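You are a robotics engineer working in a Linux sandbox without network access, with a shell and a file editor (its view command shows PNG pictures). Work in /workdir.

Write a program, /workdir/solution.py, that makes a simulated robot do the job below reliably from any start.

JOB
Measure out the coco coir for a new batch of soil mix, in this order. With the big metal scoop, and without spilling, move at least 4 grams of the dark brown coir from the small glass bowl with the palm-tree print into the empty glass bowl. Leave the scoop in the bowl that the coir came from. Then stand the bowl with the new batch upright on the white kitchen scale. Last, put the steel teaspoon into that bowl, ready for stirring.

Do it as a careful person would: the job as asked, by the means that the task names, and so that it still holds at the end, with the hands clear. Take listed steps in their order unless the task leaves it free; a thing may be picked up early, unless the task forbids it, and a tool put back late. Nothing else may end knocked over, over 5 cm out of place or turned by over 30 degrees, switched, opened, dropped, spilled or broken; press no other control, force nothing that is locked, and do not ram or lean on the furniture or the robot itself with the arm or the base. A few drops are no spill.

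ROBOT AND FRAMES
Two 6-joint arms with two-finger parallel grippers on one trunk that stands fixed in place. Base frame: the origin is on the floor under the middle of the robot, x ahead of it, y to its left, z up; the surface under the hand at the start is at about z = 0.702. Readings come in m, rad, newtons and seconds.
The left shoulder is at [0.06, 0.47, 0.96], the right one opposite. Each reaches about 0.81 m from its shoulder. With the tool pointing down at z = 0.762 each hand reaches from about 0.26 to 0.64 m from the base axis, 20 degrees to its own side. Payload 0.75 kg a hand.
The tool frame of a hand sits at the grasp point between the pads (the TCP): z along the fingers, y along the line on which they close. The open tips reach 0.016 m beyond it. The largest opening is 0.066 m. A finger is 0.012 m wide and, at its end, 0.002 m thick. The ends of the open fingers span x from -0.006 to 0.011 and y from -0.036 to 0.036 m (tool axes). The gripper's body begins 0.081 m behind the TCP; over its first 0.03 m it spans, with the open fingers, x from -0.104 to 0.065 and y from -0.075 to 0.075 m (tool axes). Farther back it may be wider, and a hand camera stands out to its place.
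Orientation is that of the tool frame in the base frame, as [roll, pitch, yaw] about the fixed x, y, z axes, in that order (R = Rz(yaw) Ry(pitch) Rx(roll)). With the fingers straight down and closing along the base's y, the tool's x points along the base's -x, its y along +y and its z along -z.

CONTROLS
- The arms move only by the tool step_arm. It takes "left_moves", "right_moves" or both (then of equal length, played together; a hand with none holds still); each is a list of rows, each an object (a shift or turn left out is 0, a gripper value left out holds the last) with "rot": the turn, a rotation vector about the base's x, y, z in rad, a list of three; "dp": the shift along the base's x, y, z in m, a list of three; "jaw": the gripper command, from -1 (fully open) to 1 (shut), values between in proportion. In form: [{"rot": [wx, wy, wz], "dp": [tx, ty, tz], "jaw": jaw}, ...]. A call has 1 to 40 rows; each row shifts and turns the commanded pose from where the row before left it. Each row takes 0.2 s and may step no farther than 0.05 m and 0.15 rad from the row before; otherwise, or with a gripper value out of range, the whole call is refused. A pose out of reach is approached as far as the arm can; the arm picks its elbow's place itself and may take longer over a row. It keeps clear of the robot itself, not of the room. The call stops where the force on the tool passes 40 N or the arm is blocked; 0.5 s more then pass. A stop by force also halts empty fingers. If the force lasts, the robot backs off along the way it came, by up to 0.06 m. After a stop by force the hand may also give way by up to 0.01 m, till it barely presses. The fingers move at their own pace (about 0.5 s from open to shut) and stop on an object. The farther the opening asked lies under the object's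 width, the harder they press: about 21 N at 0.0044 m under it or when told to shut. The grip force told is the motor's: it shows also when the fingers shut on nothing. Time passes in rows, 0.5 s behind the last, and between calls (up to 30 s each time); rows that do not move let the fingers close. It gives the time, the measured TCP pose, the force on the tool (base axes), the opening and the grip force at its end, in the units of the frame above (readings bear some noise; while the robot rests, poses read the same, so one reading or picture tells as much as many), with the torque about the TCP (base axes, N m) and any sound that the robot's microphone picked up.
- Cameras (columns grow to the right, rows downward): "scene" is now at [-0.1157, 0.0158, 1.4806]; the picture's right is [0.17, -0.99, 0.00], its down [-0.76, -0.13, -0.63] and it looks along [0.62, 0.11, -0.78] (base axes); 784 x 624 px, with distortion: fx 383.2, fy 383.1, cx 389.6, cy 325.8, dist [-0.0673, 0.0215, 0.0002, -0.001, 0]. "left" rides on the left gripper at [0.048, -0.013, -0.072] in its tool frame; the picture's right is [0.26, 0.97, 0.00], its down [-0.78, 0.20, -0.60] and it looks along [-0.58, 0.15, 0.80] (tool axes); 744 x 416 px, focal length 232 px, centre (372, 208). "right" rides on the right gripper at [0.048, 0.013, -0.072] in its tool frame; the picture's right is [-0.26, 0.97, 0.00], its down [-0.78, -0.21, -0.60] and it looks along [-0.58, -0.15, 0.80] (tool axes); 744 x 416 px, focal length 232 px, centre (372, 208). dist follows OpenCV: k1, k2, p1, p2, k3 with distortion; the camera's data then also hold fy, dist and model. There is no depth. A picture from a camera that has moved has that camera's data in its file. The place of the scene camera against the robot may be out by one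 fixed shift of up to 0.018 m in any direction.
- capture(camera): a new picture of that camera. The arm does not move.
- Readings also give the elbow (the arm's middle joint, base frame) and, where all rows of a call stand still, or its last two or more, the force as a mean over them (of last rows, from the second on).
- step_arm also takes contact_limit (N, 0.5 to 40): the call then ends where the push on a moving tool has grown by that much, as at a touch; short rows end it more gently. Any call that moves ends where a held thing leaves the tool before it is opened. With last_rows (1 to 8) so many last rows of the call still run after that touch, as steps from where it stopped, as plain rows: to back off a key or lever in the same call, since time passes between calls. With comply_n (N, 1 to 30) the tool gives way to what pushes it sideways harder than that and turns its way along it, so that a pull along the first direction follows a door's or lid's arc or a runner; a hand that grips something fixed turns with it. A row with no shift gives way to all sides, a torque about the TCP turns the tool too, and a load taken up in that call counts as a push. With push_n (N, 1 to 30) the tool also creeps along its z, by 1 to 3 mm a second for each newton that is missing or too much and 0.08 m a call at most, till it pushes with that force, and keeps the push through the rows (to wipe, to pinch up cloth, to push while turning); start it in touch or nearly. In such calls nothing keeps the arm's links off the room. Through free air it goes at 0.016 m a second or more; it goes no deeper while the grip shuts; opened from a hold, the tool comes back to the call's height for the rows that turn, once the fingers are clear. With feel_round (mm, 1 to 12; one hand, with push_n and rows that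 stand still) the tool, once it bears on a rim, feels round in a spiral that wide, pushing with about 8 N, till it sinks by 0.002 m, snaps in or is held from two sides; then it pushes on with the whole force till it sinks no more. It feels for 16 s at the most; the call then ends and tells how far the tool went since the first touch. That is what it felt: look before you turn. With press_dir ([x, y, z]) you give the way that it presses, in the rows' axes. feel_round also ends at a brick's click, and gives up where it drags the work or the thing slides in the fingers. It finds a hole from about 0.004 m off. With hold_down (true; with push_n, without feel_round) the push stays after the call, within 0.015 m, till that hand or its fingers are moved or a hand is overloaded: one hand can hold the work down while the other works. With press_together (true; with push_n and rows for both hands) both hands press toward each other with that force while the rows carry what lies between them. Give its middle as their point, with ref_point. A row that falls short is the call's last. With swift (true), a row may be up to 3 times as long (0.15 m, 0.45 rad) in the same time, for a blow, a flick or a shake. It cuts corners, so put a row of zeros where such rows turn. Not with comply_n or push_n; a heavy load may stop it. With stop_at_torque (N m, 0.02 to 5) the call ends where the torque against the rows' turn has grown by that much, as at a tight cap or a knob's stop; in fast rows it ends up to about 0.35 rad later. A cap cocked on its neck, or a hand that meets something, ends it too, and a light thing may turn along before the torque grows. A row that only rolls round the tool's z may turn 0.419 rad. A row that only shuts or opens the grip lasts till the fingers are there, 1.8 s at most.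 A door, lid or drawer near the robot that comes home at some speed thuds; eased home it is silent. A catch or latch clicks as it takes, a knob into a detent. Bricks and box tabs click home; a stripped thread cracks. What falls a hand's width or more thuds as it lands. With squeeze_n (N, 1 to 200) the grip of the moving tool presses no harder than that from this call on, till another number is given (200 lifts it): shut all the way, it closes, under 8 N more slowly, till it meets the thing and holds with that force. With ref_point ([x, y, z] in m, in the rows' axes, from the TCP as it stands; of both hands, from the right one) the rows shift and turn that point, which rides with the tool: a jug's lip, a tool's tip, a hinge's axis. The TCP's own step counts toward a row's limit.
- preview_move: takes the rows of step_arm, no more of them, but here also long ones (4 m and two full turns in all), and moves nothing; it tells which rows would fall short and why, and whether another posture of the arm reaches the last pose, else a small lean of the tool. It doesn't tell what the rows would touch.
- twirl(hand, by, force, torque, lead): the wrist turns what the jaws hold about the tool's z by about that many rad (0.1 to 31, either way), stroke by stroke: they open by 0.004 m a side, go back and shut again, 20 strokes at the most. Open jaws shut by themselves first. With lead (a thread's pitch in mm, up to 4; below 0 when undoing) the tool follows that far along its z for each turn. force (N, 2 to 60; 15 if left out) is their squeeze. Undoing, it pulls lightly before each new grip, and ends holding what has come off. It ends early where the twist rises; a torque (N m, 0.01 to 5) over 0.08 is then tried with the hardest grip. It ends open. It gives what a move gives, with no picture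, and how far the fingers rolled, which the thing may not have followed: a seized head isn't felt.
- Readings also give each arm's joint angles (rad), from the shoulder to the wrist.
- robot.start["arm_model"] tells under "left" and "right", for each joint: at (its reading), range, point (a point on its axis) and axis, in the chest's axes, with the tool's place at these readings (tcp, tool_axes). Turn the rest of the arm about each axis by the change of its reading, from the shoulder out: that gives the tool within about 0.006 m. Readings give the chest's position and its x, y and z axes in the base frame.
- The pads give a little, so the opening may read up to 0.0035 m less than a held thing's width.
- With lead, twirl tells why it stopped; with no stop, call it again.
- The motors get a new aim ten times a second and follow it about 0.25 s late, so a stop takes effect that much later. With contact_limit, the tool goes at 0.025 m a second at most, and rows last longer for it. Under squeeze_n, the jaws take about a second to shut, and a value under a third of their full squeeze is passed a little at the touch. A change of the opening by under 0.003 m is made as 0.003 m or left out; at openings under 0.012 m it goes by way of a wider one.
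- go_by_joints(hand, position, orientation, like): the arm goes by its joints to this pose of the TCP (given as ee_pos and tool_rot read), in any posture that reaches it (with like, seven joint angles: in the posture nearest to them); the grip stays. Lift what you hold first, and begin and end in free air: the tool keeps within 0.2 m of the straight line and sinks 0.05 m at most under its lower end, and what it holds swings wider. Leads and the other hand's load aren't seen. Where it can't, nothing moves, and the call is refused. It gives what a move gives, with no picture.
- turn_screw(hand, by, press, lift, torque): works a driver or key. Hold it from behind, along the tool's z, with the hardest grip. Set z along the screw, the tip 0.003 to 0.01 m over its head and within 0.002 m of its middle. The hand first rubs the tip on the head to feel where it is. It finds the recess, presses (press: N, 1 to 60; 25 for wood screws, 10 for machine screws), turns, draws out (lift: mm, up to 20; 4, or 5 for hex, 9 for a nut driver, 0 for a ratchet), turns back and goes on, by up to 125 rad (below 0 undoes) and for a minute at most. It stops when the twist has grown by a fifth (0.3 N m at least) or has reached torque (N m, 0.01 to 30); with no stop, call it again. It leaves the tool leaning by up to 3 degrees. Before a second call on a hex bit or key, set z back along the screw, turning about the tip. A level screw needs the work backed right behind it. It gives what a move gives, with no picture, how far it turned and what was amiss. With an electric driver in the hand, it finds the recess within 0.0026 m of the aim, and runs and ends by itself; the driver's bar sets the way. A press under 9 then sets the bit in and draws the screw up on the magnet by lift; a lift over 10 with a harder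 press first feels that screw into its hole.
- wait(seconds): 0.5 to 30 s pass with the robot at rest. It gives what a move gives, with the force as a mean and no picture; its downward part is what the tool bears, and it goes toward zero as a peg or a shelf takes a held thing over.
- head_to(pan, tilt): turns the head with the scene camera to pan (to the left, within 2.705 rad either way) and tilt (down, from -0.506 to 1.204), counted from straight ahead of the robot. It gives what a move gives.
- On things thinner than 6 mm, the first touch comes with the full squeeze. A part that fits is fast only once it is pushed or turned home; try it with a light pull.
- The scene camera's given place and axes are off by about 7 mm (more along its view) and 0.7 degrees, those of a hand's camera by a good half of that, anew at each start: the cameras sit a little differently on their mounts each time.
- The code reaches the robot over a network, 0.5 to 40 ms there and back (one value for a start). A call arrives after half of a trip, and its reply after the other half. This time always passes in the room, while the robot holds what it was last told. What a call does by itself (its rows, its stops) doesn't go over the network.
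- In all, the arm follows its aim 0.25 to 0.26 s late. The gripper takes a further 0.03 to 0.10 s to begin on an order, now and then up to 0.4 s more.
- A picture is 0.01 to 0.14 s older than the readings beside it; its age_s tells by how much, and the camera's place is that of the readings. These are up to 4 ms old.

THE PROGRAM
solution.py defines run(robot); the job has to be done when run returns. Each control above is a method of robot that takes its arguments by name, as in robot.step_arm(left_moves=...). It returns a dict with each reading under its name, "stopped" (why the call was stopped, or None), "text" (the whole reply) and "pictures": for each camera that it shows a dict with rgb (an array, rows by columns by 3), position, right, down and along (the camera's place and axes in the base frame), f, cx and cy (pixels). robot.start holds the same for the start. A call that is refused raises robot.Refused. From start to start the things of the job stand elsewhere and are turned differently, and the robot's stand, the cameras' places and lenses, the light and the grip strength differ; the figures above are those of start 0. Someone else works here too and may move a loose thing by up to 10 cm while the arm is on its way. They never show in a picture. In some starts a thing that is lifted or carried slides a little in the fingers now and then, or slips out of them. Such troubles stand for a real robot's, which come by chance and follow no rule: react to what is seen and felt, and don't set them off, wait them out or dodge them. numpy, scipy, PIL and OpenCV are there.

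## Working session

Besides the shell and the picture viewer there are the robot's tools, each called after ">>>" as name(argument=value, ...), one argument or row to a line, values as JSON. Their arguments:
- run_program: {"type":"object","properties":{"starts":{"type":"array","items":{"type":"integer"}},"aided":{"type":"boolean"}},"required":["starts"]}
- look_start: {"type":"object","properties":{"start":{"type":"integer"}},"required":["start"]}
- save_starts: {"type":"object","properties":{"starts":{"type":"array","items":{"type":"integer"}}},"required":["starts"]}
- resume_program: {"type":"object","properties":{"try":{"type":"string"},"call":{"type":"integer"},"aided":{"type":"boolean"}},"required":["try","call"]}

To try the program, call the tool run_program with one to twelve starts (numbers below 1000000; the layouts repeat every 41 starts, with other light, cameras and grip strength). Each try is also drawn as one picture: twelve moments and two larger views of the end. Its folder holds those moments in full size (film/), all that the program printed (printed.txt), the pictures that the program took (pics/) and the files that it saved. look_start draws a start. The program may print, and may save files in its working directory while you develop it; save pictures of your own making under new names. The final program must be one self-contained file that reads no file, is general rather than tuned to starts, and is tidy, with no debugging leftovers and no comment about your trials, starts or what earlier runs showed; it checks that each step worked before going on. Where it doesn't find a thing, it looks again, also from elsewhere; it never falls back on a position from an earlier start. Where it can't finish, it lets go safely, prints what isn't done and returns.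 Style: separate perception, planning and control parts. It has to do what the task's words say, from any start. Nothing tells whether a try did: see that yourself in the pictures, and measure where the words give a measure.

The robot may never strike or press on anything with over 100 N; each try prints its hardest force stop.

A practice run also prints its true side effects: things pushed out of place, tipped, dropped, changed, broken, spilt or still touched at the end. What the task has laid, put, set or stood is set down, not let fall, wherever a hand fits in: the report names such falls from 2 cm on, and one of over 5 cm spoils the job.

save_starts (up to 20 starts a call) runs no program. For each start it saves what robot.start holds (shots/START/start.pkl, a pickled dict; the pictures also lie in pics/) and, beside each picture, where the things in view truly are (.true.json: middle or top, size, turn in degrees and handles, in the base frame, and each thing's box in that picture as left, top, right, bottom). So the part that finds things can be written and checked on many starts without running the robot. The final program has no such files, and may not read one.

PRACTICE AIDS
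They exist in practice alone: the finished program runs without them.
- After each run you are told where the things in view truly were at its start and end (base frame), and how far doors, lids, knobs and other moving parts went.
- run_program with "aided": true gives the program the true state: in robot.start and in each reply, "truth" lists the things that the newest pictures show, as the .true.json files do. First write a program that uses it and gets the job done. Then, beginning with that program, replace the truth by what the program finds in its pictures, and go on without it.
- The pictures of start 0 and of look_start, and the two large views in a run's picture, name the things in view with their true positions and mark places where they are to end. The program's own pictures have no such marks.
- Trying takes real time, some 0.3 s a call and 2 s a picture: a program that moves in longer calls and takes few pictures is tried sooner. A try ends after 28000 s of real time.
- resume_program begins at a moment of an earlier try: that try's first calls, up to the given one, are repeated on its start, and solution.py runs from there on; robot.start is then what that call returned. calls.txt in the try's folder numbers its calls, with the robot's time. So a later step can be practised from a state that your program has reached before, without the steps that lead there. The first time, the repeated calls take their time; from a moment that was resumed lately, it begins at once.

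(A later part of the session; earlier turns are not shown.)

```bash
cd /workdir; cat src/20_control.py src/30_calibration.py src/40_perception.py
```

```text
# =============================================================================
# Control
# =============================================================================

PARKED = np.array([-0.15, -0.35, 1.9, 0.0, 1.5, 0.0])
FULL_OPENING = 0.066


class Arm:
    """Moves one arm along paths of true joint angles.

    The true angles are the read ones plus offsets that calibration finds. Friction
    makes each joint trail its command, so the command leads by that much.
    """

    PLAY = np.array([0.003, 0.017, 0.009, 0.004, 0.006, 0.004])

    def __init__(self, rig, side):
        self.rig, self.side = rig, side
        self.kin = Kinematics(side, rig.reading)
        self.offsets = np.zeros(6)
        self.base_error = np.zeros(3)
        self.mount_error = np.zeros(6)
        self.anchor()

    def read(self, name):
        return self.rig.reading[f"{self.side}_{name}"]

    def read_pose(self):
        return Pose(self.read("ee_pos"), Rotation.from_euler("xyz", self.read("tool_rot")).as_matrix())

    def read_joints(self):
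        return self.kin.inverse(self.read_pose())

    def joints(self):
        return self.read_joints() + self.offsets

    def target(self):
        """The joint angles that were last asked for."""
        return self.goal + self.offsets

    def forward(self, q):
        return self.kin.forward(q).shifted(self.base_error)

    def pose(self):
        return self.forward(self.joints())

    def inverse(self, tool):
        return self.kin.inverse(tool.shifted(-self.base_error))

    def room(self, q):
        """How far the joints are from their ends, from a straight elbow and a straight wrist."""
        read = q - self.offsets
        low = np.maximum(self.kin.low, [-np.inf, -np.inf, 0.55, -np.inf, 0.15, -np.inf])
        return np.minimum(read - low, self.kin.high - read).min(-1)

    def bulk(self):
        """A few large balls that cover the whole arm."""
        elbow, wrist, tool = self.kin.links(self.joints())
        return np.r_[balls(np.linspace(self.kin.shoulder, elbow, 5), 0.07), balls(np.linspace(elbow, wrist, 7), 0.05),
                     balls(tool.apply(HAND.BULK[:, :3]), HAND.BULK[:, 3])]

    def opening(self):
        return self.read("opening")

    def anchor(self):
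        """Take the present reading for the commanded pose."""
        self.aim = self.read_pose()
        self.goal = self.read_joints()
        self.way = np.zeros(6)
        self.trim = np.zeros(6)

    def _rows_to(self, read_goal):
        self.way = np.clip(self.way + (read_goal - self.goal) / 0.004, -1, 1)
        self.goal = read_goal
        aim = self.kin.forward(read_goal + self.trim + self.way * self.PLAY)
        distance, angle = self.aim.gap(aim)
        n = int(max(distance / 0.048, angle / 0.145)) + 1
        row = {"dp": ((aim.p - self.aim.p) / n).tolist(), "rot": (rot_log(aim.R @ self.aim.R.T) / n).tolist()}
        self.aim = aim
        return [dict(row) for _ in range(n)]

    def _send(self, rows, **options):
        for k in range(0, len(rows), 40):
            self.rig.reading = self.rig.robot.step_arm(**{f"{self.side}_moves": rows[k:k + 40]}, **options)
            if self.rig.reading["stopped"]:
                self.anchor()
                raise Trouble(f"the {self.side} arm stopped: {self.rig.reading['stopped']}")

    def follow(self, path, **options):
        """Play the joint angles, one set to a row."""
        self._send([row for q in path for row in self._rows_to(q - self.offsets)], **options)

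    def glide(self, path, speed=0.035, turn=0.12):
        """Go straight in joint space from each set of joint angles to the next."""
        dense, here = [], self.target()
        for q in path:
            distance = self.forward(here).gap(self.forward(q))[0]
            n = int(max(distance / speed, np.abs(q - here).max() / turn)) + 1
            dense += [here + (q - here) * (k + 1) / n for k in range(n)]
            here = q
        self.follow(dense)

    def settle(self, tolerance=0.0015, tries=3):
        """Trim the command until the tool rests where it is wanted; in free air only."""
        for _ in range(tries):
            distance, angle = self.read_pose().gap(self.kin.forward(self.goal))
            if distance < tolerance and angle < 8 * tolerance:
                break
            error = self.goal - self.read_joints()
            backward = (error * self.way < 0) & (np.abs(error) > 0.002)
            self.way = np.where(backward, np.sign(error), self.way)
            self.trim = np.clip(self.trim + np.where(backward, 0.5, 0.9) * error, -0.04, 0.04)
            self._send(self._rows_to(self.goal))

    def grip(self, width, **options):
        """Move the fingers to an opening; zero shuts them on whatever lies between."""
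        jaw = float(np.clip(1 - 2 * width / FULL_OPENING, -1, 1))
        self._send([{"jaw": jaw}, {"jaw": jaw}], **options)


class Rig:
    """The robot's two arms and three cameras."""

    def __init__(self, robot):
        self.robot = robot
        self.reading = robot.start
        self.arms = {side: Arm(self, side) for side in SIDES}
        self.scene_error = np.zeros(6)

    def aim_head(self, pan, tilt):
        self.reading = self.robot.head_to(pan=pan, tilt=tilt)

    def look(self, name):
        """A new picture, with the camera's pose as calibration has it."""
        if name in SIDES:
            self.reading = self.robot.wait(seconds=0.5)
        view = View(self.robot.capture(camera=name)["pictures"][name], name)
        view.mount = view.pose
        if name in SIDES:
            view.joints = self.arms[name].read_joints()
            view.mount = self.arms[name].kin.forward(view.joints).inv() @ view.pose
        self.place_camera(view)
        return view

    def place_camera(self, view):
        if view.name in SIDES:
            arm = self.arms[view.name]
            view.pose = arm.forward(view.joints + arm.offsets).nudged(arm.mount_error) @ view.mount
        else:
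            view.pose = view.mount.nudged(self.scene_error)


# =============================================================================
# Perception: calibration
# =============================================================================

SURVEY_POSTURES = np.array([
    [-0.1, 0.1, 1.9, 0.5, 1.1, -1.8],
    [0.3, -0.5, 2.6, 0.9, 0.7, -0.7],
    [0.4, 0.5, 1.2, -0.2, 1.9, -0.2],
    [0.7, 0.7, 1.1, 0.7, 1.4, 0.2],
    [1.1, 0.7, 1.0, -0.6, 1.4, 1.2],
    [0.9, 0.7, 1.0, 0.0, 1.0, -1.5],
    [1.4, 0.1, 1.8, -0.7, 1.6, -1.5],
    [0.9, 0.0, 1.6, 0.0, 1.7, 0.6],
])


def finger_mask(views):
    """Pixels of one hand's camera that its open fingers cover: dark in nearly every picture."""
    brightness = np.array([v.rgb.max(-1) for v in views], np.float32)
    brightness /= np.percentile(brightness, 90, axis=(1, 2), keepdims=True)
    dark = (np.percentile(brightness, 75, axis=0) < 0.5).astype(np.uint8)
    dark = cv2.morphologyEx(dark, cv2.MORPH_CLOSE, np.ones((15, 15)))
    return cv2.dilate(dark, np.ones((9, 9))) > 0


def find_features(view):
    """Rays and descriptors of features: in the picture itself, and in its plan of the table."""
    sift = cv2.SIFT_create(1200, contrastThreshold=0.015)
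    grey = cv2.createCLAHE(2.0, (6, 6)).apply(cv2.cvtColor(view.rgb, cv2.COLOR_RGB2GRAY))
    free = view.free.astype(np.uint8)
    grid = Grid(0.14, 0.8, -0.6, 0.55, 0.0013)
    plan = view.sample(grey, grid.points(TABLE))
    plan_free = cv2.erode(view.sample(free, grid.points(TABLE)), np.ones((9, 9)))
    sets = []
    for image, mask in ((grey, free), (plan, plan_free)):
        keys, descriptors = sift.detectAndCompute(image, mask)
        if len(keys) < 3:
            sets.append(None)
            continue
        pixels = np.array([key.pt for key in keys]) - 0.25
        if image is plan:
            pixels = view.project(np.c_[grid.place(pixels[:, ::-1]), np.full(len(keys), TABLE)])
        sets.append((view.rays(pixels), np.sqrt(descriptors / descriptors.sum(1, keepdims=True))))
    return sets


def match_features(views):
    """Pairs of rays that show the same point: the two views' numbers, then the two rays."""
    features = [find_features(view) for view in views]
    matches = []
    for i in range(len(views)):
        for j in range(i):
            for first, second in zip(features[i], features[j]):
                if first is None or second is None:
                    continue
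                likeness = first[1] @ second[1].T
                rows, best = np.arange(len(likeness)), likeness.argmax(1)
                top, mutual = likeness[rows, best], likeness.argmax(0)[best] == rows
                likeness[rows, best] = -1
                good = mutual & (1 - top < 0.6 * (1 - likeness.max(1)))
                if good.sum() >= 5:
                    matches.append((np.full(good.sum(), i), np.full(good.sum(), j),
                                    first[0][good], second[0][best[good]]))
    if not matches:
        raise Trouble("the cameras show nothing to calibrate the arms by")
    return [np.concatenate(column) for column in zip(*matches)]


def calibrate(rig, views):
    """Find the joints' offsets and the cameras' true places, so that all views agree.

    Matched rays have to meet, and most of them on the table. Returns, for each camera,
    the number of matches that agree in the end.
    """
    i, j, ray_i, ray_j = match_features(views)
    arm_spread = [0.03, 0.015, 0.015, 0.06, 0.03, 0.06] + [0.002] * 3 + [0.005] * 3 + [0.004] * 3
    spread = np.array([0.015] * 3 + [0.012] * 3 + arm_spread * 2)

    def misfit(x):
        rig.scene_error = x[:6]
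        for side, part in zip(SIDES, x[6:].reshape(2, -1)):
            arm = rig.arms[side]
            arm.offsets, arm.base_error, arm.mount_error = part[:6], part[6:9], part[9:]
        for view in views:
            rig.place_camera(view)
        p, R = np.array([v.pose.p for v in views]), np.array([v.pose.R for v in views])
        a, b = np.einsum("nij,nj->ni", R[i], ray_i), np.einsum("nij,nj->ni", R[j], ray_j)
        base = p[j] - p[i]
        normal_a, normal_b = np.cross(base, a), np.cross(base, b)
        skew = (normal_a * b).sum(1) / np.sqrt((normal_a**2 + normal_b**2).sum(1))
        reach_a = (TABLE - p[i, 2:]) / np.minimum(a[:, 2:], -0.05)
        reach_b = (TABLE - p[j, 2:]) / np.minimum(b[:, 2:], -0.05)
        apart = (a * reach_a - b * reach_b - base)[:, :2] / np.hypot(reach_a, reach_b)
        return np.c_[skew, apart] * 232

    x = np.zeros(len(spread))
    for scale in (40, 30, 20, 12, 8, 5, 3, 2, 1.5, 1, 1, 0.7, 0.5, 0.5, 0.5):
        r = misfit(x)
        slope = np.stack([(misfit(x + 1e-5 * e) - r).ravel() / 1e-5 for e in np.eye(len(x))], 1)
        meeting = 1 / (1 + (r[:, 0] / scale)**2)**2
        on_table = 0.3 / (1 + (r[:, 1]**2 + r[:, 2]**2) / (1.5 * scale)**2)**2
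        weight = np.c_[meeting, on_table, on_table].ravel() * 0.3 / scale**2
        x = x - np.linalg.solve((slope.T * weight) @ slope + np.diag(spread**-2),
                                slope.T @ (weight * r.ravel()) + x / spread**2)
    agree = np.linalg.norm(misfit(x), axis=1) < 1.5
    names = np.array([view.name for view in views])
    return {name: int((agree & ((names[i] == name) | (names[j] == name))).sum()) for name in SIDES + ("scene",)}



class Clutter:
    def __init__(self, views):
        self.things = []

    def distance(self, points):
        return np.ones(points.shape[:-1])
```

```bash
cd /workdir; cat src/60_job.py; cat src/00*.py; cat dev/build.sh dev/stub.py dev/trace.py dev/t1.py
```

```text
# =============================================================================
# The job
# =============================================================================

SIGHT = {SCOOP: 0.24, SPOON: 0.22, COIR_BOWL: 0.25, BATCH_BOWL: 0.27, SCALE: 0.32}
GRIPPED = {SCOOP: (0.009, 0.026), BATCH_BOWL: (0.0, 0.012), SPOON: (0.0, 0.012)}


class Worker:
    """One arm with its planner: it travels, looks, grips, carries and lets go."""

    def __init__(self, rig, side, other_side, world):
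        self.rig, self.arm, self.world = rig, rig.arms[side], world
        self.plan = Planner(self.arm, rig.arms[other_side], world)
        self.mate = self.held = self.hold = None

    def park(self):
        if self.held is None and np.abs(self.arm.target() - PARKED).max() > 0.25:
            self.arm.glide(self.plan.route(PARKED))

    def travel(self, tool, ignore=()):
        """Go to a pose by a free way."""
        self.mate.park()
        load = None if self.held is None else carried(self.held, self.hold)
        self.arm.glide(self.plan.route(self.arm.inverse(tool), load, (self.held, *ignore)))
        self.note_load()

    def slide(self, tools, step=0.012, turn=0.07):
        """Go straight from pose to pose."""
        self.mate.park()
        path = self.arm.inverse(in_steps(Pose.chain(self.arm.forward(self.arm.target()), tools), step, turn))
        if self.arm.room(path[1:]).min() < -0.1 or np.abs(np.diff(path, axis=0)).max() > 0.8:
            raise Trouble(f"the {self.arm.side} arm can't follow its way")
        self.arm.follow(path[1:])
        self.note_load()

    def carry(self, poses, step=0.012, turn=0.07):
        self.slide(poses @ self.hold, step, turn)

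    def note_load(self):
        if self.held is not None:
            self.world.poses[self.held] = self.arm.pose() @ self.hold.inv()

    def look(self):
        return self.rig.look(self.arm.side)

    def release(self):
        shape, self.held = self.held, None
        self.arm.grip(GAPE[shape] * 0.8)
        self.slide(short_of(shape, self.arm.forward(self.arm.target()), HOVER))


class Job:
    """The steps in their order, each checked by eye before the next begins."""

    def __init__(self, robot):
        self.rig, self.world = Rig(robot), World()
        self.poses = self.world.poses
        self.right, self.left = self.workers = [Worker(self.rig, *sides, self.world) for sides in (SIDES, SIDES[::-1])]
        self.right.mate, self.left.mate = self.left, self.right

    def survey(self):
        """Look over the table from many sides, calibrate by that, and find the things."""
        for arm in self.rig.arms.values():
            arm.glide([PARKED], 0.045, 0.14)
        self.rig.aim_head(0.0, 0.85)
        views = []
        for side, arm in self.rig.arms.items():
            own = []
            for joints in SURVEY_POSTURES:
                arm.glide([joints], 0.045, 0.14)
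                own.append(self.rig.look(side))
            arm.glide([PARKED], 0.045, 0.14)
            free = ~finger_mask(own)
            for view in own:
                view.free = free
            views += own
        views.append(self.rig.look("scene"))
        calibrate(self.rig, views)
        for shape in (SCALE, BATCH_BOWL, COIR_BOWL, SCOOP, SPOON):
            self.poses[shape] = find(shape, views)
        self.world.clutter = Clutter(views)

    def observe(self, point, distance, toward=None, earlier=()):
        """A picture of the point by a free hand's camera, from another side than the earlier ones."""
        eyes = [view.pose.p for view in earlier]
        options = [(*worker.plan.view(point, distance, toward, eyes), worker) for worker in self.workers if not worker.held]
        best, = cheapest(np.array([option[0] for option in options]), "no camera can get a view")
        _, tool, worker = options[best]
        if worker.arm.opening() < FULL_OPENING - 0.005:
            worker.arm.grip(FULL_OPENING)
        worker.travel(tool)
        return worker.look()

    def note(self, shape, views):
        """Note where the pictures show a resting thing. Tells whether they show it."""
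        pose = locate(shape, self.poses[shape], views)
        if pose is not None:
            self.poses[shape] = pose
        return pose is not None

    def stayed(self, shapes, views):
        """Whether the pictures show these things about where they were last seen."""
        before = [self.poses[shape] for shape in shapes]
        found = [self.note(shape, views) for shape in shapes]
        gaps = np.array([pose.gap(self.poses[shape]) for shape, pose in zip(shapes, before)])
        return all(found) and (gaps < [0.01, 0.2]).all()

    def inspect(self, shape):
        """Look at a resting thing from close by, and from farther off as long as it isn't found."""
        views = []
        for farther in (0.0, 0.0, 0.08, 0.08, 0.15, 0.15):
            views.append(self.observe(self.poses[shape].apply(shape.MIDDLE), SIGHT[shape] + farther, earlier=views))
            if len(views) > 1 and self.note(shape, views[-3:] + [self.rig.look("scene")]):
                return views
        raise Trouble(f"the {shape.name} can't be found")

    def grasp(self, worker, shape, hold, askew=Pose()):
        """Close in on a thing and grip it. Tells whether that was done; not if the thing has been moved."""
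        worker.travel(short_of(shape, self.poses[shape] @ askew @ hold, HOVER))
        worker.arm.grip(GAPE[shape])
        worker.arm.settle()
        if not self.stayed([shape], [worker.look(), self.rig.look("scene")]):
            return False
        tool = self.poses[shape] @ askew @ hold
        worker.slide(short_of(shape, tool, 0.025))
        worker.arm.settle()
        worker.slide(tool, 0.008)
        worker.arm.settle(tries=1)
        worker.arm.grip(0.0)
        worker.held, worker.hold = shape, (self.poses[shape] @ askew).inv() @ worker.arm.pose()
        worker.note_load()
        least, most = GRIPPED[shape]
        if not least <= worker.arm.opening() <= most:
            worker.release()
        return worker.held is not None

    def take(self, workers, shape, use_of):
        """Pick up a utensil with a hold that serves for its use; lay it elsewhere first if need be."""
        for _ in range(6):
            self.inspect(shape)
            side, hold, askew, way = plan_pick([worker.plan for worker in workers], shape, use_of)
            worker = self.workers[SIDES.index(side)]
            if not self.grasp(worker, shape, hold, askew):
                continue
            if way is None:
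                worker.carry(self.poses[shape].shifted(UP * 0.03))
                return worker
            worker.carry(way[1:-1])
            worker.arm.settle()
            worker.carry(way[-1], 0.008)
            worker.release()
        raise Trouble(f"the {shape.name} can't be gripped")

    def check_hold(self, worker, point, count=1):
        """Measure how the held thing sits in the fingers. Returns the pictures."""
        views, along = [], self.poses[worker.held].R[:, 0]
        toward = unit(np.cross(UP, along) * np.sign(np.cross(UP, along) @ (point - worker.mate.arm.kin.shoulder)) - UP)
        for _ in range(count):
            views.append(self.observe(point, SIGHT[worker.held], toward, views))
        worker.mate.park()
        views += [worker.look(), self.rig.look("scene")]
        pose = in_hand(worker.held, worker.arm.pose() @ worker.hold.inv(), views)
        worker.hold = pose.inv() @ worker.arm.pose()
        worker.note_load()
        return views

    def move_load(self, worker):
        """One stroke through the coir and one pour."""
        for _ in range(4):
            _, stroke = worker.plan.stroke(worker.hold)
            stroke = self.poses[COIR_BOWL].inv() @ stroke
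            worker.travel(self.poses[COIR_BOWL] @ stroke[0].shifted(UP * 0.04) @ worker.hold)
            worker.arm.settle()
            views = self.check_hold(worker, self.poses[SCOOP].apply(SCOOP.LOAD))
            self.note(BATCH_BOWL, views)
            if self.stayed([COIR_BOWL], views):
                break
        stroke = self.poses[COIR_BOWL] @ stroke
        worker.carry(stroke[0])
        worker.arm.settle()
        worker.carry(stroke[1:], 0.005, 0.04)
        views = self.check_hold(worker, self.poses[SCOOP].apply(SCOOP.LOAD))
        self.note(BATCH_BOWL, views)
        for _ in range(4):
            _, ferry, pour = (part[0] for part in worker.plan.pouring_after(self.poses[SCOOP][None], worker.hold))
            worker.carry(ferry[1:], 0.008, 0.04)
            worker.arm.settle()
            before = self.poses[BATCH_BOWL]
            if self.stayed([BATCH_BOWL], [worker.look(), self.rig.look("scene")]):
                break
        pour = self.poses[BATCH_BOWL] @ before.inv() @ pour
        worker.carry(pour, 0.006, 0.05)
        self.rig.robot.wait(seconds=1.0)
        worker.carry(pour[::-1][:5], 0.012, 0.1)
        worker.carry(pour[4].shifted(UP * 0.04))
        return self.check_hold(worker, self.poses[BATCH_BOWL].p + UP * 0.05)

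    def fill(self):
        worker = self.take([self.right], SCOOP, Planner.scoop_use)
        for _ in range(2):
            self.move_load(worker)

    def bed_scoop(self):
        worker = self.right
        for _ in range(4):
            way = self.poses[COIR_BOWL].inv() @ worker.plan.bedding(worker.hold)
            worker.travel(self.poses[COIR_BOWL] @ way[0].shifted(UP * 0.04) @ worker.hold)
            worker.arm.settle()
            if self.stayed([COIR_BOWL], self.check_hold(worker, self.poses[SCOOP].apply(SCOOP.LOAD))):
                break
        way = self.poses[COIR_BOWL] @ way
        worker.carry(way[0])
        worker.arm.settle()
        worker.carry(way[1:], 0.006, 0.05)
        worker.release()
        self.inspect(SCOOP)

    def weigh(self):
        worker = self.left
        for _ in range(4):
            self.inspect(SCALE)
            self.inspect(BATCH_BOWL)
            if self.grasp(worker, BATCH_BOWL, worker.plan.bowl_grip(BATCH_BOWL, self.poses[SCALE].apply(SCALE.PAN))):
                break
        unloaded = worker.arm.trim.copy()
        upright = self.poses[BATCH_BOWL]
        worker.carry(upright.shifted(UP * 0.04), 0.008)
        worker.arm.settle()
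        views = self.check_hold(worker, self.poses[BATCH_BOWL].p + UP * 0.05)
        self.note(SCALE, views)
        ways, cost = worker.plan.bowl_ways(BATCH_BOWL, upright, worker.hold, self.poses[SCALE].apply(SCALE.PAN))
        way = ways[cheapest(cost, "the batch bowl can't be brought to the scale")]
        worker.carry(way[1:-1])
        worker.arm.settle()
        views = self.check_hold(worker, self.poses[BATCH_BOWL].p + UP * 0.05)
        self.note(SCALE, views)
        worker.carry(way[-1], 0.004)
        worker.arm.trim = unloaded
        worker.carry(way[-1].shifted(UP * -0.002))
        worker.release()
        self.inspect(BATCH_BOWL)
        self.observe(self.poses[SCALE].apply([-0.09, 0, 0.018]), 0.26)

    def add_spoon(self):
        worker = self.take(self.workers, SPOON, Planner.spoon_use)
        ways, cost = worker.plan.spoon_ways(worker.hold)
        way = ways[cheapest(cost, "the teaspoon can't be brought into the batch bowl")]
        worker.travel(way[0] @ worker.hold)
        worker.arm.settle()
        self.note(BATCH_BOWL, self.check_hold(worker, self.poses[SPOON].p))
        worker.carry(way[1:], 0.008)
        worker.release()
        self.inspect(BATCH_BOWL)


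def run(robot):
    job = Job(robot)
    job.survey()
    job.fill()
    job.bed_scoop()
    job.weigh()
    job.add_spoon()
    for worker in job.workers:
        worker.park()
#!/bin/bash
# [REPLAY="run,n"] build.sh [experiment files]  -> solution.py ; also dev/sol.py for offline use
cd /workdir
R=None; [ -n "$REPLAY" ] && R="('${REPLAY%,*}',${REPLAY#*,})"
{ cat src/*.py dev/harness.py; echo "REPLAY=$R"; [ -n "$1" ] && cat "$@"; } > dev/sol.py
if [ -n "$1" ]; then cp dev/sol.py solution.py; else cat src/*.py > solution.py; fi
python3 -m py_compile solution.py
# truth in place of perception
NAMES={SCOOP:'flour scoop',SPOON:'teaspoon',SCALE:'kitchen scale',COIR_BOWL:'small palm-print bowl',BATCH_BOWL:'medium palm-print bowl'}
def true_pose(shape,T,guess=None):
    t=T[NAMES[shape]]; c=np.array(t['centre']); yaw=np.radians(t['yaw'])
    if shape is SCOOP:
        if t['tilt']<4: return Pose(np.r_[c[:2],c[2]+0.001],rot_z(yaw+np.pi))@Pose([-0.02,0,0],rot_x(np.radians(-10.2)))
        d=unit(c-t['handles'][0]); R=rot_z(bearing(d))@rot_y(-np.arcsin(d[2])+0.06)
        return Pose(c,R)@Pose([-0.02,0,0.001])
    if shape is SPOON: return Pose(c-UP*0.007,rot_z(yaw))
    if shape is SCALE: return Pose(np.r_[c[:2],TABLE],rot_z(yaw+np.pi/2))
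    return Pose(np.r_[c[:2],t['foot_top_z'][0]],np.eye(3) if guess is None else rot_z(bearing(guess.R[:,0])))
def find(shape,views,*a): return true_pose(shape,views[-1].truth)
def locate(shape,guess,views,*a): return true_pose(shape,views[-1].truth,guess)
def in_hand(shape,guess,views): return guess
class Clutter:
    def __init__(s,views):
        s.c=[]
        if views:
            T=views[-1].truth; c=np.array(T[NAMES[COIR_BOWL]]['centre'][:2]); m=np.array(T[NAMES[BATCH_BOWL]]['centre'][:2]); k=np.array(T[NAMES[SCALE]]['centre'][:2])
            s.c=[(c+[0.035,-0.2],0.048,0.085),(c+[0.23,-0.15],0.14,0.226),(m+[0.24,0.245],0.072,0.073),(m+[0.43,-0.055],0.114,0.113),(k+[0.195,0.185],0.06,0.1)]
    def distance(s,p):
        d=np.ones(p.shape[:-1])
        for c,r,h in s.c: d=np.minimum(d,np.hypot(np.maximum(np.linalg.norm(p[...,:2]-c,axis=-1)-r,0),np.maximum(p[...,2]-TABLE-h,0)))
        return d
# logging around the job
NAMES={SCOOP:'flour scoop',SPOON:'teaspoon',SCALE:'kitchen scale',COIR_BOWL:'small palm-print bowl',BATCH_BOWL:'medium palm-print bowl'}
def _traced(cls,name,after=None):
    f=getattr(cls,name)
    def g(self,*a,**k):
        rob=self.rig.robot; sh=[x.name for x in a if hasattr(x,'name')]
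        P(f"[{rob.n} v{len(VIEWS)} t{self.rig.reading['clock']:.0f}]",name,*sh)
        r=f(self,*a,**k)
        if after: after(self,r,*a)
        return r
    setattr(cls,name,g)
def _held(job,r,w,*a):
    if w.held and NAMES[w.held] in job.rig.robot.truth:
        t=job.rig.robot.truth[NAMES[w.held]]; T=w.arm.pose()
        P('   held',w.held.name,'open',round(w.arm.opening(),4),'F',np.round(w.arm.read('contact_force'),0),'centre in tool',T.inv().apply(t['centre'])*1000,'tilt',t['tilt'],'z',t['foot_top_z'][0],'believed tilt',round(np.degrees(np.arccos(job.poses[w.held].R[2,2]))))
    elif w.held: P('   held',w.held.name,'open',round(w.arm.opening(),4))
for _n in ('survey','inspect','take','move_load','fill','bed_scoop','weigh','add_spoon'): _traced(Job,_n)
_traced(Job,'grasp',lambda job,r,w,sh,hold,*a:P('   ->',r,w.arm.side,'open',w.arm.opening(),'hold z',hold.R[:,2],'err',sh and w.hold and (w.hold.p-hold.p)*1000)); _traced(Job,'check_hold',_held); _traced(Worker,'release')
_take0=Spy._take
def _take(s,r):
    for t in r.get('truth') or []:
        o=s.truth.get(t['name'])
        if o and 'centre' in t and 'button' not in t['name'] and (np.abs(np.array(o['centre'])-t['centre']).max()>0.003 or o.get('tilt')!=t.get('tilt')) and not any(w.held and NAMES[w.held]==t['name'] for w in (JOB[0].workers if JOB else [])):
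            P('   MOVED',s.n+1,t['name'],o['centre'],o['yaw'],'->',t['centre'],t['yaw'],'tilt',t['tilt'])
    _take0(s,r)
Spy._take=_take
JOB=[]; _init=Job.__init__
def _job_init(s,robot): _init(s,robot); JOB[:]=[s]
Job.__init__=_job_init
_run=run
def run(robot):
    robot=Spy(robot,REPLAY)
    try: _run(robot)
    except Exception: P(_tb.format_exc()); print(_tb.format_exc()[-400:])
    finally: dump(robot)
from lay import *
import time
for i in (map(int,sys.argv[1:]) if sys.argv[1:] else range(41)):
    rig,w,T=layout(i); park(rig); R,L=planners(rig,w); t0=time.time(); msg=f"{i:2d} {w.poses[SCOOP].p[:2]}{np.degrees(bearing(w.poses[SCOOP].R[:,0])):4.0f}"
    if 'teaspoon' in T: w.poses[SPOON]=flat(T['teaspoon'])
    def pick(pl,shape,use):
        global msg
        for n in range(3):
            side,hold,sk,way=plan_pick(pl,shape,use); msg+=' '+side[0]
            msg+=(' W' if shape is SCOOP and hold.p[0]>0 else ' |')+angles(hold).replace('lean','').replace('roll','').replace('flip','')+(f" sk{np.degrees(bearing(sk.R[:,0])):3.0f}" if shape is SPOON else '')
            if way is None: return hold
            msg+=f" -> {way[-1].p[:2]}{np.degrees(bearing(way[-1].R[:,0])):4.0f} h{way[1].p[2]-way[0].p[2]:.2f}"; w.poses[shape]=way[-1]
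    try:
        hold=pick([R],SCOOP,Planner.scoop_use)
        st,c=R.strokes(hold); st=st[c.argmin()]; msg+=f" c{c.min():.1f} st{np.degrees(bearing(st[0].R[:,0])):4.0f}"
        ways,c=R.beddings(hold); w.poses[SCOOP]=ways[c.argmin(),-1]; msg+=f" bed {c.min():.1f}"
        goal=w.poses[SCALE].apply(SCALE.PAN); h=L.bowl_grip(BATCH_BOWL,goal); ways,c=L.bowl_ways(BATCH_BOWL,w.poses[BATCH_BOWL],h,goal); k=c.argmin()
        w.poses[BATCH_BOWL]=ways[k,-1]
        msg+=f" || spoon {w.poses[SPOON].p[:2]}"; pick([R,L],SPOON,Planner.spoon_use)
    except Trouble as e: msg+=' TROUBLE '+str(e)
    print(msg,f'{time.time()-t0:.0f}s')cat: 'src/00*.py': No such file or directory
```

```bash
cd /workdir; cat dev/harness.py dev/lay.py dev/dry.py dev/vv.py dev/disp.py dev/calls.py; cat dev/v4.py
```

```text
# ---------------- dev harness ----------------
import pickle as _pk, time as _time, os as _os, sys as _sys, traceback as _tb
np.set_printoptions(suppress=True,precision=3,linewidth=200)
_F=open('out.txt','w') if __name__!='sol' else _sys.stdout
def P(*a): print(*a,file=_F,flush=True)
class EndOfLog(BaseException): pass
def _pack(r):
    r=dict(r)
    if r.get('pictures'): r['pictures']={k:dict(p,rgb=cv2.imencode('.png',p['rgb'],[16,1])[1]) for k,p in r['pictures'].items()}
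    return r
def _unpack(r):
    r=dict(r)
    if r.get('pictures'): r['pictures']={k:dict(p,rgb=cv2.imdecode(p['rgb'],1)) for k,p in r['pictures'].items()}
    return r
def _flat(x):
    if isinstance(x,dict): return [v for k in sorted(x) for v in _flat(x[k])]
    if isinstance(x,(list,tuple,np.ndarray)): return [v for e in x for v in _flat(e)]
    return [float(x)] if isinstance(x,(int,float)) else [hash(x)%7]
class Spy:
    """Logs calls; with replay=(run,n) answers the first n calls from that run's log."""
    def __init__(s,robot,replay=None):
        s._r=robot; s.calls=[]; s.truth={}; s.n=0; s.queue=[]; s.warned=False
        s.Refused=robot.Refused if robot else type('Refused',(Exception,),{})
        if replay:
            D=_pk.load(open(f'/workdir/runs/{replay[0]}/log.pkl','rb')); s.start=_unpack(D['start']); s.queue=D['calls'][:replay[1]]
        else: s.start=robot.start
        s._take(s.start)
    def _take(s,r):
        for t in r.get('truth') or []: s.truth[t['name']]=t
    def __getattr__(s,name):
        def g(**kw):
            if s.queue:
                n0,kw0,p=s.queue.pop(0)
                if n0!=name: raise EndOfLog(f'diverged at {s.n+1}: {n0} vs {name}')
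                a,b=_flat(kw0),_flat(kw)
                if not s.warned and (len(a)!=len(b) or np.abs(np.array(a)-b).max()>2e-4): P('replay: other arguments at call',s.n+1); s.warned=True
                r=_unpack(p)
            elif s._r is None: raise EndOfLog('end of log')
            else:
                r=getattr(s._r,name)(**kw); p=_pack(r)
            s._take(r); s.n+=1; s.calls.append((name,kw,p))
            if r.get('stopped'): P('STOPPED',s.n,r['stopped'])
            return r
        return g
VIEWS=[]
_look=Rig.look
def _spy_look(self,name,*a,**k):
    v=_look(self,name,*a,**k); v.n=self.robot.n; v.truth=dict(self.robot.truth); v.tools={s:(a.pose(),a.opening()) for s,a in self.arms.items()}; VIEWS.append(v); return v
Rig.look=_spy_look
def dump(robot):
    def pack(v):
        d={k:x for k,x in v.__dict__.items() if k not in('cache','pose','mount','tools','rgb')}
        d['pose']=(v.pose.p,v.pose.R); d['mount']=(v.mount.p,v.mount.R); d['tools']={s:(t.p,t.R,o) for s,(t,o) in v.tools.items()}
        d['free']=np.packbits(v.free); return d
    _pk.dump(dict(views=[pack(v) for v in VIEWS],calls=robot.calls,start=_pack(robot.start)),open('log.pkl','wb'))
def load(run):
    D=_pk.load(open(f'/workdir/runs/{run}/log.pkl','rb')); out=[]
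    for d in D['views']:
        v=View.__new__(View); v.__dict__.update(d); v.pose=Pose(*d['pose']); v.mount=Pose(*d['mount']); v.cache={}
        v.rgb=cv2.imdecode(d['rgb'] if 'rgb' in d else D['calls'][d['n']-1][2]['pictures'][d['name']]['rgb'],1)
        v.free=np.unpackbits(d['free'])[:v.rgb[...,0].size].reshape(v.rgb.shape[:2])>0
        v.tools={s:(Pose(t[0],t[1]),t[2]) for s,t in d['tools'].items()}; out.append(v)
    return out,D
import sys,json,pickle; sys.path.insert(0,'/workdir/dev')
from sol import *
class Cyl:
    def __init__(s,r,h): s.r=r; s.h=h
    def distance(s,p):
        a=np.hypot(p[...,0],p[...,1])-s.r; b=p[...,2]-s.h
        return np.hypot(np.maximum(a,0),np.maximum(b,0))+np.minimum(np.maximum(a,b),0)
def truth(i):
    T={}
    for c in ['scene','left','right']:
        for t in json.load(open(f'/workdir/shots/{i}/pics/000_{c}.true.json'))['things']: T.setdefault(t['name'],t)
    return T
def flat(t,dyaw=0): return Pose(np.r_[t['centre'][:2],TABLE],rot_z(np.radians(t['yaw']+dyaw)))
class FakeRobot:
    def __init__(s,i): s.start=pickle.load(open(f'/workdir/shots/{i}/start.pkl','rb'))
def layout(i):
    T=truth(i); rig=Rig(FakeRobot(i)); w=World()
    if not all(n in T for n in('flour scoop','small palm-print bowl','medium palm-print bowl','kitchen scale')): return None
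    w.poses[COIR_BOWL]=flat(T['small palm-print bowl'],90); w.poses[BATCH_BOWL]=flat(T['medium palm-print bowl'],90)
    w.poses[SCALE]=flat(T['kitchen scale'],90); w.poses[SCOOP]=flat(T['flour scoop'],180)@Pose([-0.02,0,0.022])
    w.poses[Cyl(0.048,0.085)]=w.poses[COIR_BOWL].shifted([0.035,-0.2,0]); w.poses[Cyl(0.14,0.226)]=w.poses[COIR_BOWL].shifted([0.23,-0.15,0])
    w.poses[Cyl(0.072,0.073)]=w.poses[BATCH_BOWL].shifted([0.24,0.245,0]); w.poses[Cyl(0.114,0.113)]=w.poses[BATCH_BOWL].shifted([0.43,-0.055,0])
    return rig,w,T
def planners(rig,w): return [Planner(rig.arms[a],rig.arms[b],w) for a,b in (SIDES,SIDES[::-1])]
def park(rig):
    r=dict(rig.reading)
    for s,a in rig.arms.items():
        t=a.kin.forward(PARKED); r[s+'_ee_pos']=t.p; r[s+'_tool_rot']=Rotation.from_matrix(t.R).as_euler('xyz')
    rig.reading=r
    for a in rig.arms.values(): a.anchor()
def angles(h):
    z=h.R[:,2]; return f"lean {np.degrees(np.arcsin(z[0])):3.0f} roll {np.degrees(np.arctan2(z[1],-z[2])):3.0f} flip {int(h.R[0,0]<0)}"
# dry run with a perfect fake arm, to catch crashes before using the simulator
from lay import *
import sol
for i in map(int,sys.argv[1:]):
    rig,w,T=layout(i)
    class R(FakeRobot):
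        Refused=Exception
        def __init__(s,i):
            super().__init__(i); s.start['truth']=list(T.values()); s.r=dict(s.start)
        def step_arm(s,**k):
            for side in SIDES:
                for row in k.get(side+'_moves',[]):
                    s.r[side+'_ee_pos']=np.array(s.r[side+'_ee_pos'])+row.get('dp',0); s.r['clock']+=0.2
                    s.r[side+'_tool_rot']=(Rotation.from_rotvec(row.get('rot',[0,0,0]))*Rotation.from_euler('xyz',s.r[side+'_tool_rot'])).as_euler('xyz')
                    if 'jaw' in row: s.r[side+'_opening']=max(0.01,(1-row['jaw'])*0.033)
            s.r['stopped']=None; return dict(s.r,pictures={})
        def wait(s,**k): return s.step_arm()
        head_to=wait
        def capture(s,camera): return s.start
    sol.calibrate=lambda *a:None; sol.locate=lambda shape,guess,*a:guess; sol.dump=lambda r:None; sol.finger_mask=lambda v:v[0].free
    sol.run(R(i)); print('ok')
# vv.py run from to [cols scale] [gamma] [name]: montage of logged views
import sys; sys.path.insert(0,'/workdir/dev')
from sol import *; from mont import montage
V,D=load(sys.argv[1]); sel=eval('np.r_['+sys.argv[2]+']'); cols=int(sys.argv[3]); sc=float(sys.argv[4])
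crop=eval('np.s_['+sys.argv[5]+']') if len(sys.argv)>5 else np.s_[:]
sel=[k for k in sel if k<len(V)]
montage([V[k].rgb[crop][...,::-1] for k in sel],cols,'/workdir/view/m1.png',sc,[f'{k} {V[k].name} n{V[k].n}' for k in sel]); print(len(V))
import sys; sys.path.insert(0,'/workdir/dev')
from sol import *; from mont import montage
ims=[];lab=[]
for run in sys.argv[1:]:
    V,D=load(run); best=None
    for k,v in enumerate(V):
        b=v.truth.get('medium palm-print bowl')
        if v.name=='scene' or not b or 'kitchen scale' not in v.truth or b['tilt']>1 or not 0.755<b['centre'][2]<0.7615: continue
        S=true_pose(SCALE,v.truth); B=true_pose(BATCH_BOWL,v.truth)
        if 'teaspoon' in v.truth and v.truth['teaspoon']['centre'][2]>0.72: continue
        u=v.project(S.apply([[-0.088,0.01,0.018]]))[0]
        if 60<u[0]<680 and 20<u[1]<130: best=v,S,B
    if best is None: continue
    v,S,B=best; a,b=np.meshgrid(np.arange(0.1,-0.12,-0.0007),np.arange(0.09,-0.09,-0.0007),indexing='ij')
    ims.append(v.sample(v.rgb,S.apply(np.stack([a,b,0*a+0.018],-1)))[...,::-1].copy()); lab.append(run)
montage(ims,6,'view/m1.png',1,lab)
import sys; sys.path.insert(0,'/workdir/dev')
from sol import *
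D=pickle=_=None
import pickle
D=pickle.load(open(f'/workdir/runs/{sys.argv[1]}/log.pkl','rb')); names=sys.argv[4:] 
for n in range(int(sys.argv[2]),min(int(sys.argv[3]),len(D['calls']))+1):
    name,kw,r=D['calls'][n-1]; side='left' if 'left_moves' in kw else 'right' if 'right_moves' in kw else None
    s=f"{n} {name} {kw.get('camera','')}"
    if side:
        T=Pose(r[side+'_ee_pos'],Rotation.from_euler('xyz',r[side+'_tool_rot']).as_matrix())
        s+=f"{side[0]}x{len(kw[side+'_moves'])} t{r['clock']:.0f} {T.p} z{T.R[:,2].round(2)} F{np.round(r[side+'_contact_force'])} o{r[side+'_opening']} q{np.delete(r[side+'_joint angles'],2)[[2,4]].round(2)} {(r['stopped'] or '')[:14]}"
    for t in r.get('truth') or []:
        if any(k in t['name'] for k in names) and 'centre' in t and name!='capture':
            s+=f" | {t['centre']} {t.get('yaw')} {t.get('tilt')}"
            if side and t.get('handles'): d=T.R.T@unit(np.array(t['centre'])-t['handles'][0]); s+=f" pitch {np.degrees(np.arcsin(d[2])):.0f} in{(T.inv().apply(t['handles'][0])*1000).round()}"
    if name not in('wait',): print(s)
import sys,glob; sys.path.insert(0,'/workdir/dev')
from sol import *; from mont import montage
from scipy.optimize import least_squares
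from scipy.interpolate import PchipInterpolator as PI
V7,_=load('007_start3'); V8,_=load('008_start0')
def TP(v):
    t=v.truth['flour scoop']; c=np.array(t['centre']); h=np.array(t['handles'][0]); return Pose(c,rot_z(np.radians(t['yaw'])))
# scoop frame: origin where handle axis meets the back wall, x to the tip
F0=Pose([0.020,0,0.001],rot_x(np.radians(11.2))@rot_z(np.pi))
groups=[(V7[-4:],TP(V7[-2])@F0),([V7[k] for k in (17,18)],TP(V7[17])@F0),([V8[k] for k in (19,20)],TP(V8[19])@F0)]
U=np.array([0,0.04,0.07,0.09,0.105,0.118,0.126,0.13])
sh0=np.r_[[0.0,0.04,0.07,0.09,0.105,0.118,0.127,0.13],[0.036,0.0375,0.0375,0.036,0.032,0.023,0.012,0],[0.0105,0.0105,0.010,0.006,-0.001,-0.010,-0.015,-0.017], [0.008,0.0075,0.0085,0.0105,0.009],0.07,-0.089]
def curves(sh):
    X,W,H=sh[:8],sh[8:16].copy(),sh[16:24]; W[-1]=0
    pts=np.c_[X,W,H]; full=np.r_[pts,pts[-2::-1]*[1,-1,1]]; s=np.r_[0,np.cumsum(np.linalg.norm(np.diff(np.r_[np.c_[sh0[:8],sh0[8:16],sh0[16:24]],(np.c_[sh0[:8],-sh0[8:16],sh0[16:24]])[-2::-1]],axis=0),axis=1))]
    from scipy.interpolate import CubicSpline
    f=CubicSpline(s,full); t=np.linspace(0.002,s[-1]-0.002,110); rim=f(t); T=unit(f(t,1))
    b=np.linspace(-0.93,0.93,24)[:,None]; back=np.array([X[0],0,H[0]])+b*[0,W[0],0]
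    return np.r_[rim,back],np.r_[T,np.tile([0,1,0],(24,1))]
def metal(v):
    f=v.rgb.astype(np.float32)+8; return np.log(f[...,0]/f[...,2])
def measure(v,X,T,rad):
    u=v.project(X); t=unit(v.project(X+T*1e-3)-u+1e-9); n=np.c_[-t[:,1],t[:,0]]
    o=np.arange(-rad,rad+0.01,0.25); g=(u[:,None]+n[:,None]*o[None,:,None]).astype(np.float32)
    im=cv2.GaussianBlur(v.rgb.astype(np.float32),(0,0),0.6); p=cv2.remap(im,g[...,0],g[...,1],cv2.INTER_LINEAR)
    d=np.linalg.norm(p[:,4:]-p[:,:-4],axis=2); k=d.argmax(1); ok=(d.max(1)>15)&(u[:,0]>8)&(u[:,0]<736)&(u[:,1]>8)&(u[:,1]<408)
    return u+n*o[2:-2][k][:,None],n,ok
x=np.r_[sh0,np.zeros(18)]
for rad in (9,7,5,4,3,2.5,2.5):
    M=[]
    X,T=curves(x[:31])
    for g,(vs,S) in enumerate(groups):
        S2=S.nudged(x[31+6*g:37+6*g])
        for v in vs: M.append((g,v,*measure(v,S2.apply(X),T@S2.R.T,rad*(2 if g==1 else 1))))
    def res(x):
        X,T=curves(x[:31]); r=[]
        for g,v,u,n,ok in M:
            r.append((((v.project(groups[g][1].nudged(x[31+6*g:37+6*g]).apply(X))-u)*n).sum(1)*ok)*(0.5 if g==1 else 1))
        return np.r_[np.concatenate(r),(x[:8]-sh0[:8])/[0.0001,0.0003,0.0003,0.001,0.001,0.002,0.002,0.004],(x[8:31]-sh0[8:])/0.005,x[31:]/np.tile([0.004,0.004,0.002,0.05,0.03,0.05],3)]
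    x=least_squares(res,x,loss='cauchy',f_scale=max(rad/4,0.7),x_scale=0.01,max_nfev=15).x
print(np.round(x[:24].reshape(3,8)*1000,1)); print(x[31:].reshape(3,6)*[1000,1000,1000,57.3,57.3,57.3])
ims=[]
def rect(v,S,plane,off,res=0.00035):
    a=np.arange(-0.1,0.145,res); b=np.arange(0.05,-0.05,-res) if plane=='top' else np.arange(0.035,-0.035,-res); A,B=np.meshgrid(a,b)
    X=np.stack([A,B,np.full_like(A,off)],-1) if plane=='top' else np.stack([A,np.full_like(A,off),B],-1)
    im=v.sample(v.rgb,S.apply(X))[...,::-1].copy()
    for xx in np.arange(-0.09,0.141,0.01):
        for y in np.arange(-0.04,0.041,0.01): cv2.circle(im,(int((xx+0.1)/res),int((b[0]-y)/res)),1,(0,0,255) if abs(xx)<1e-6 or abs(y)<1e-6 else (255,0,0),-1)
    c=S.inv().apply(v.pose.p); C=curves(x[:31])[0]; ax=2 if plane=='top' else 1; C=c+(C-c)*((off-c[ax])/(C[:,ax]-c[ax]))[:,None]
    for p in C: cv2.circle(im,(int((p[0]+0.1)/res),int((b[0]-p[3-ax])/res)),1,(0,255,0),-1)
    return im
G=[g[1].nudged(x[31+6*k:37+6*k]) for k,g in enumerate(groups)]
for g in G[1:]: print('rest',g.p[2],Rotation.from_matrix(g.R).as_euler('xyz',degrees=True))
montage([rect(V7[-4],G[0],'side',0),rect(V7[-3],G[0],'side',0),rect(V7[18],G[1],'top',0.003),rect(V8[20],G[2],'top',0.003)],2,'view/m1.png')
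```

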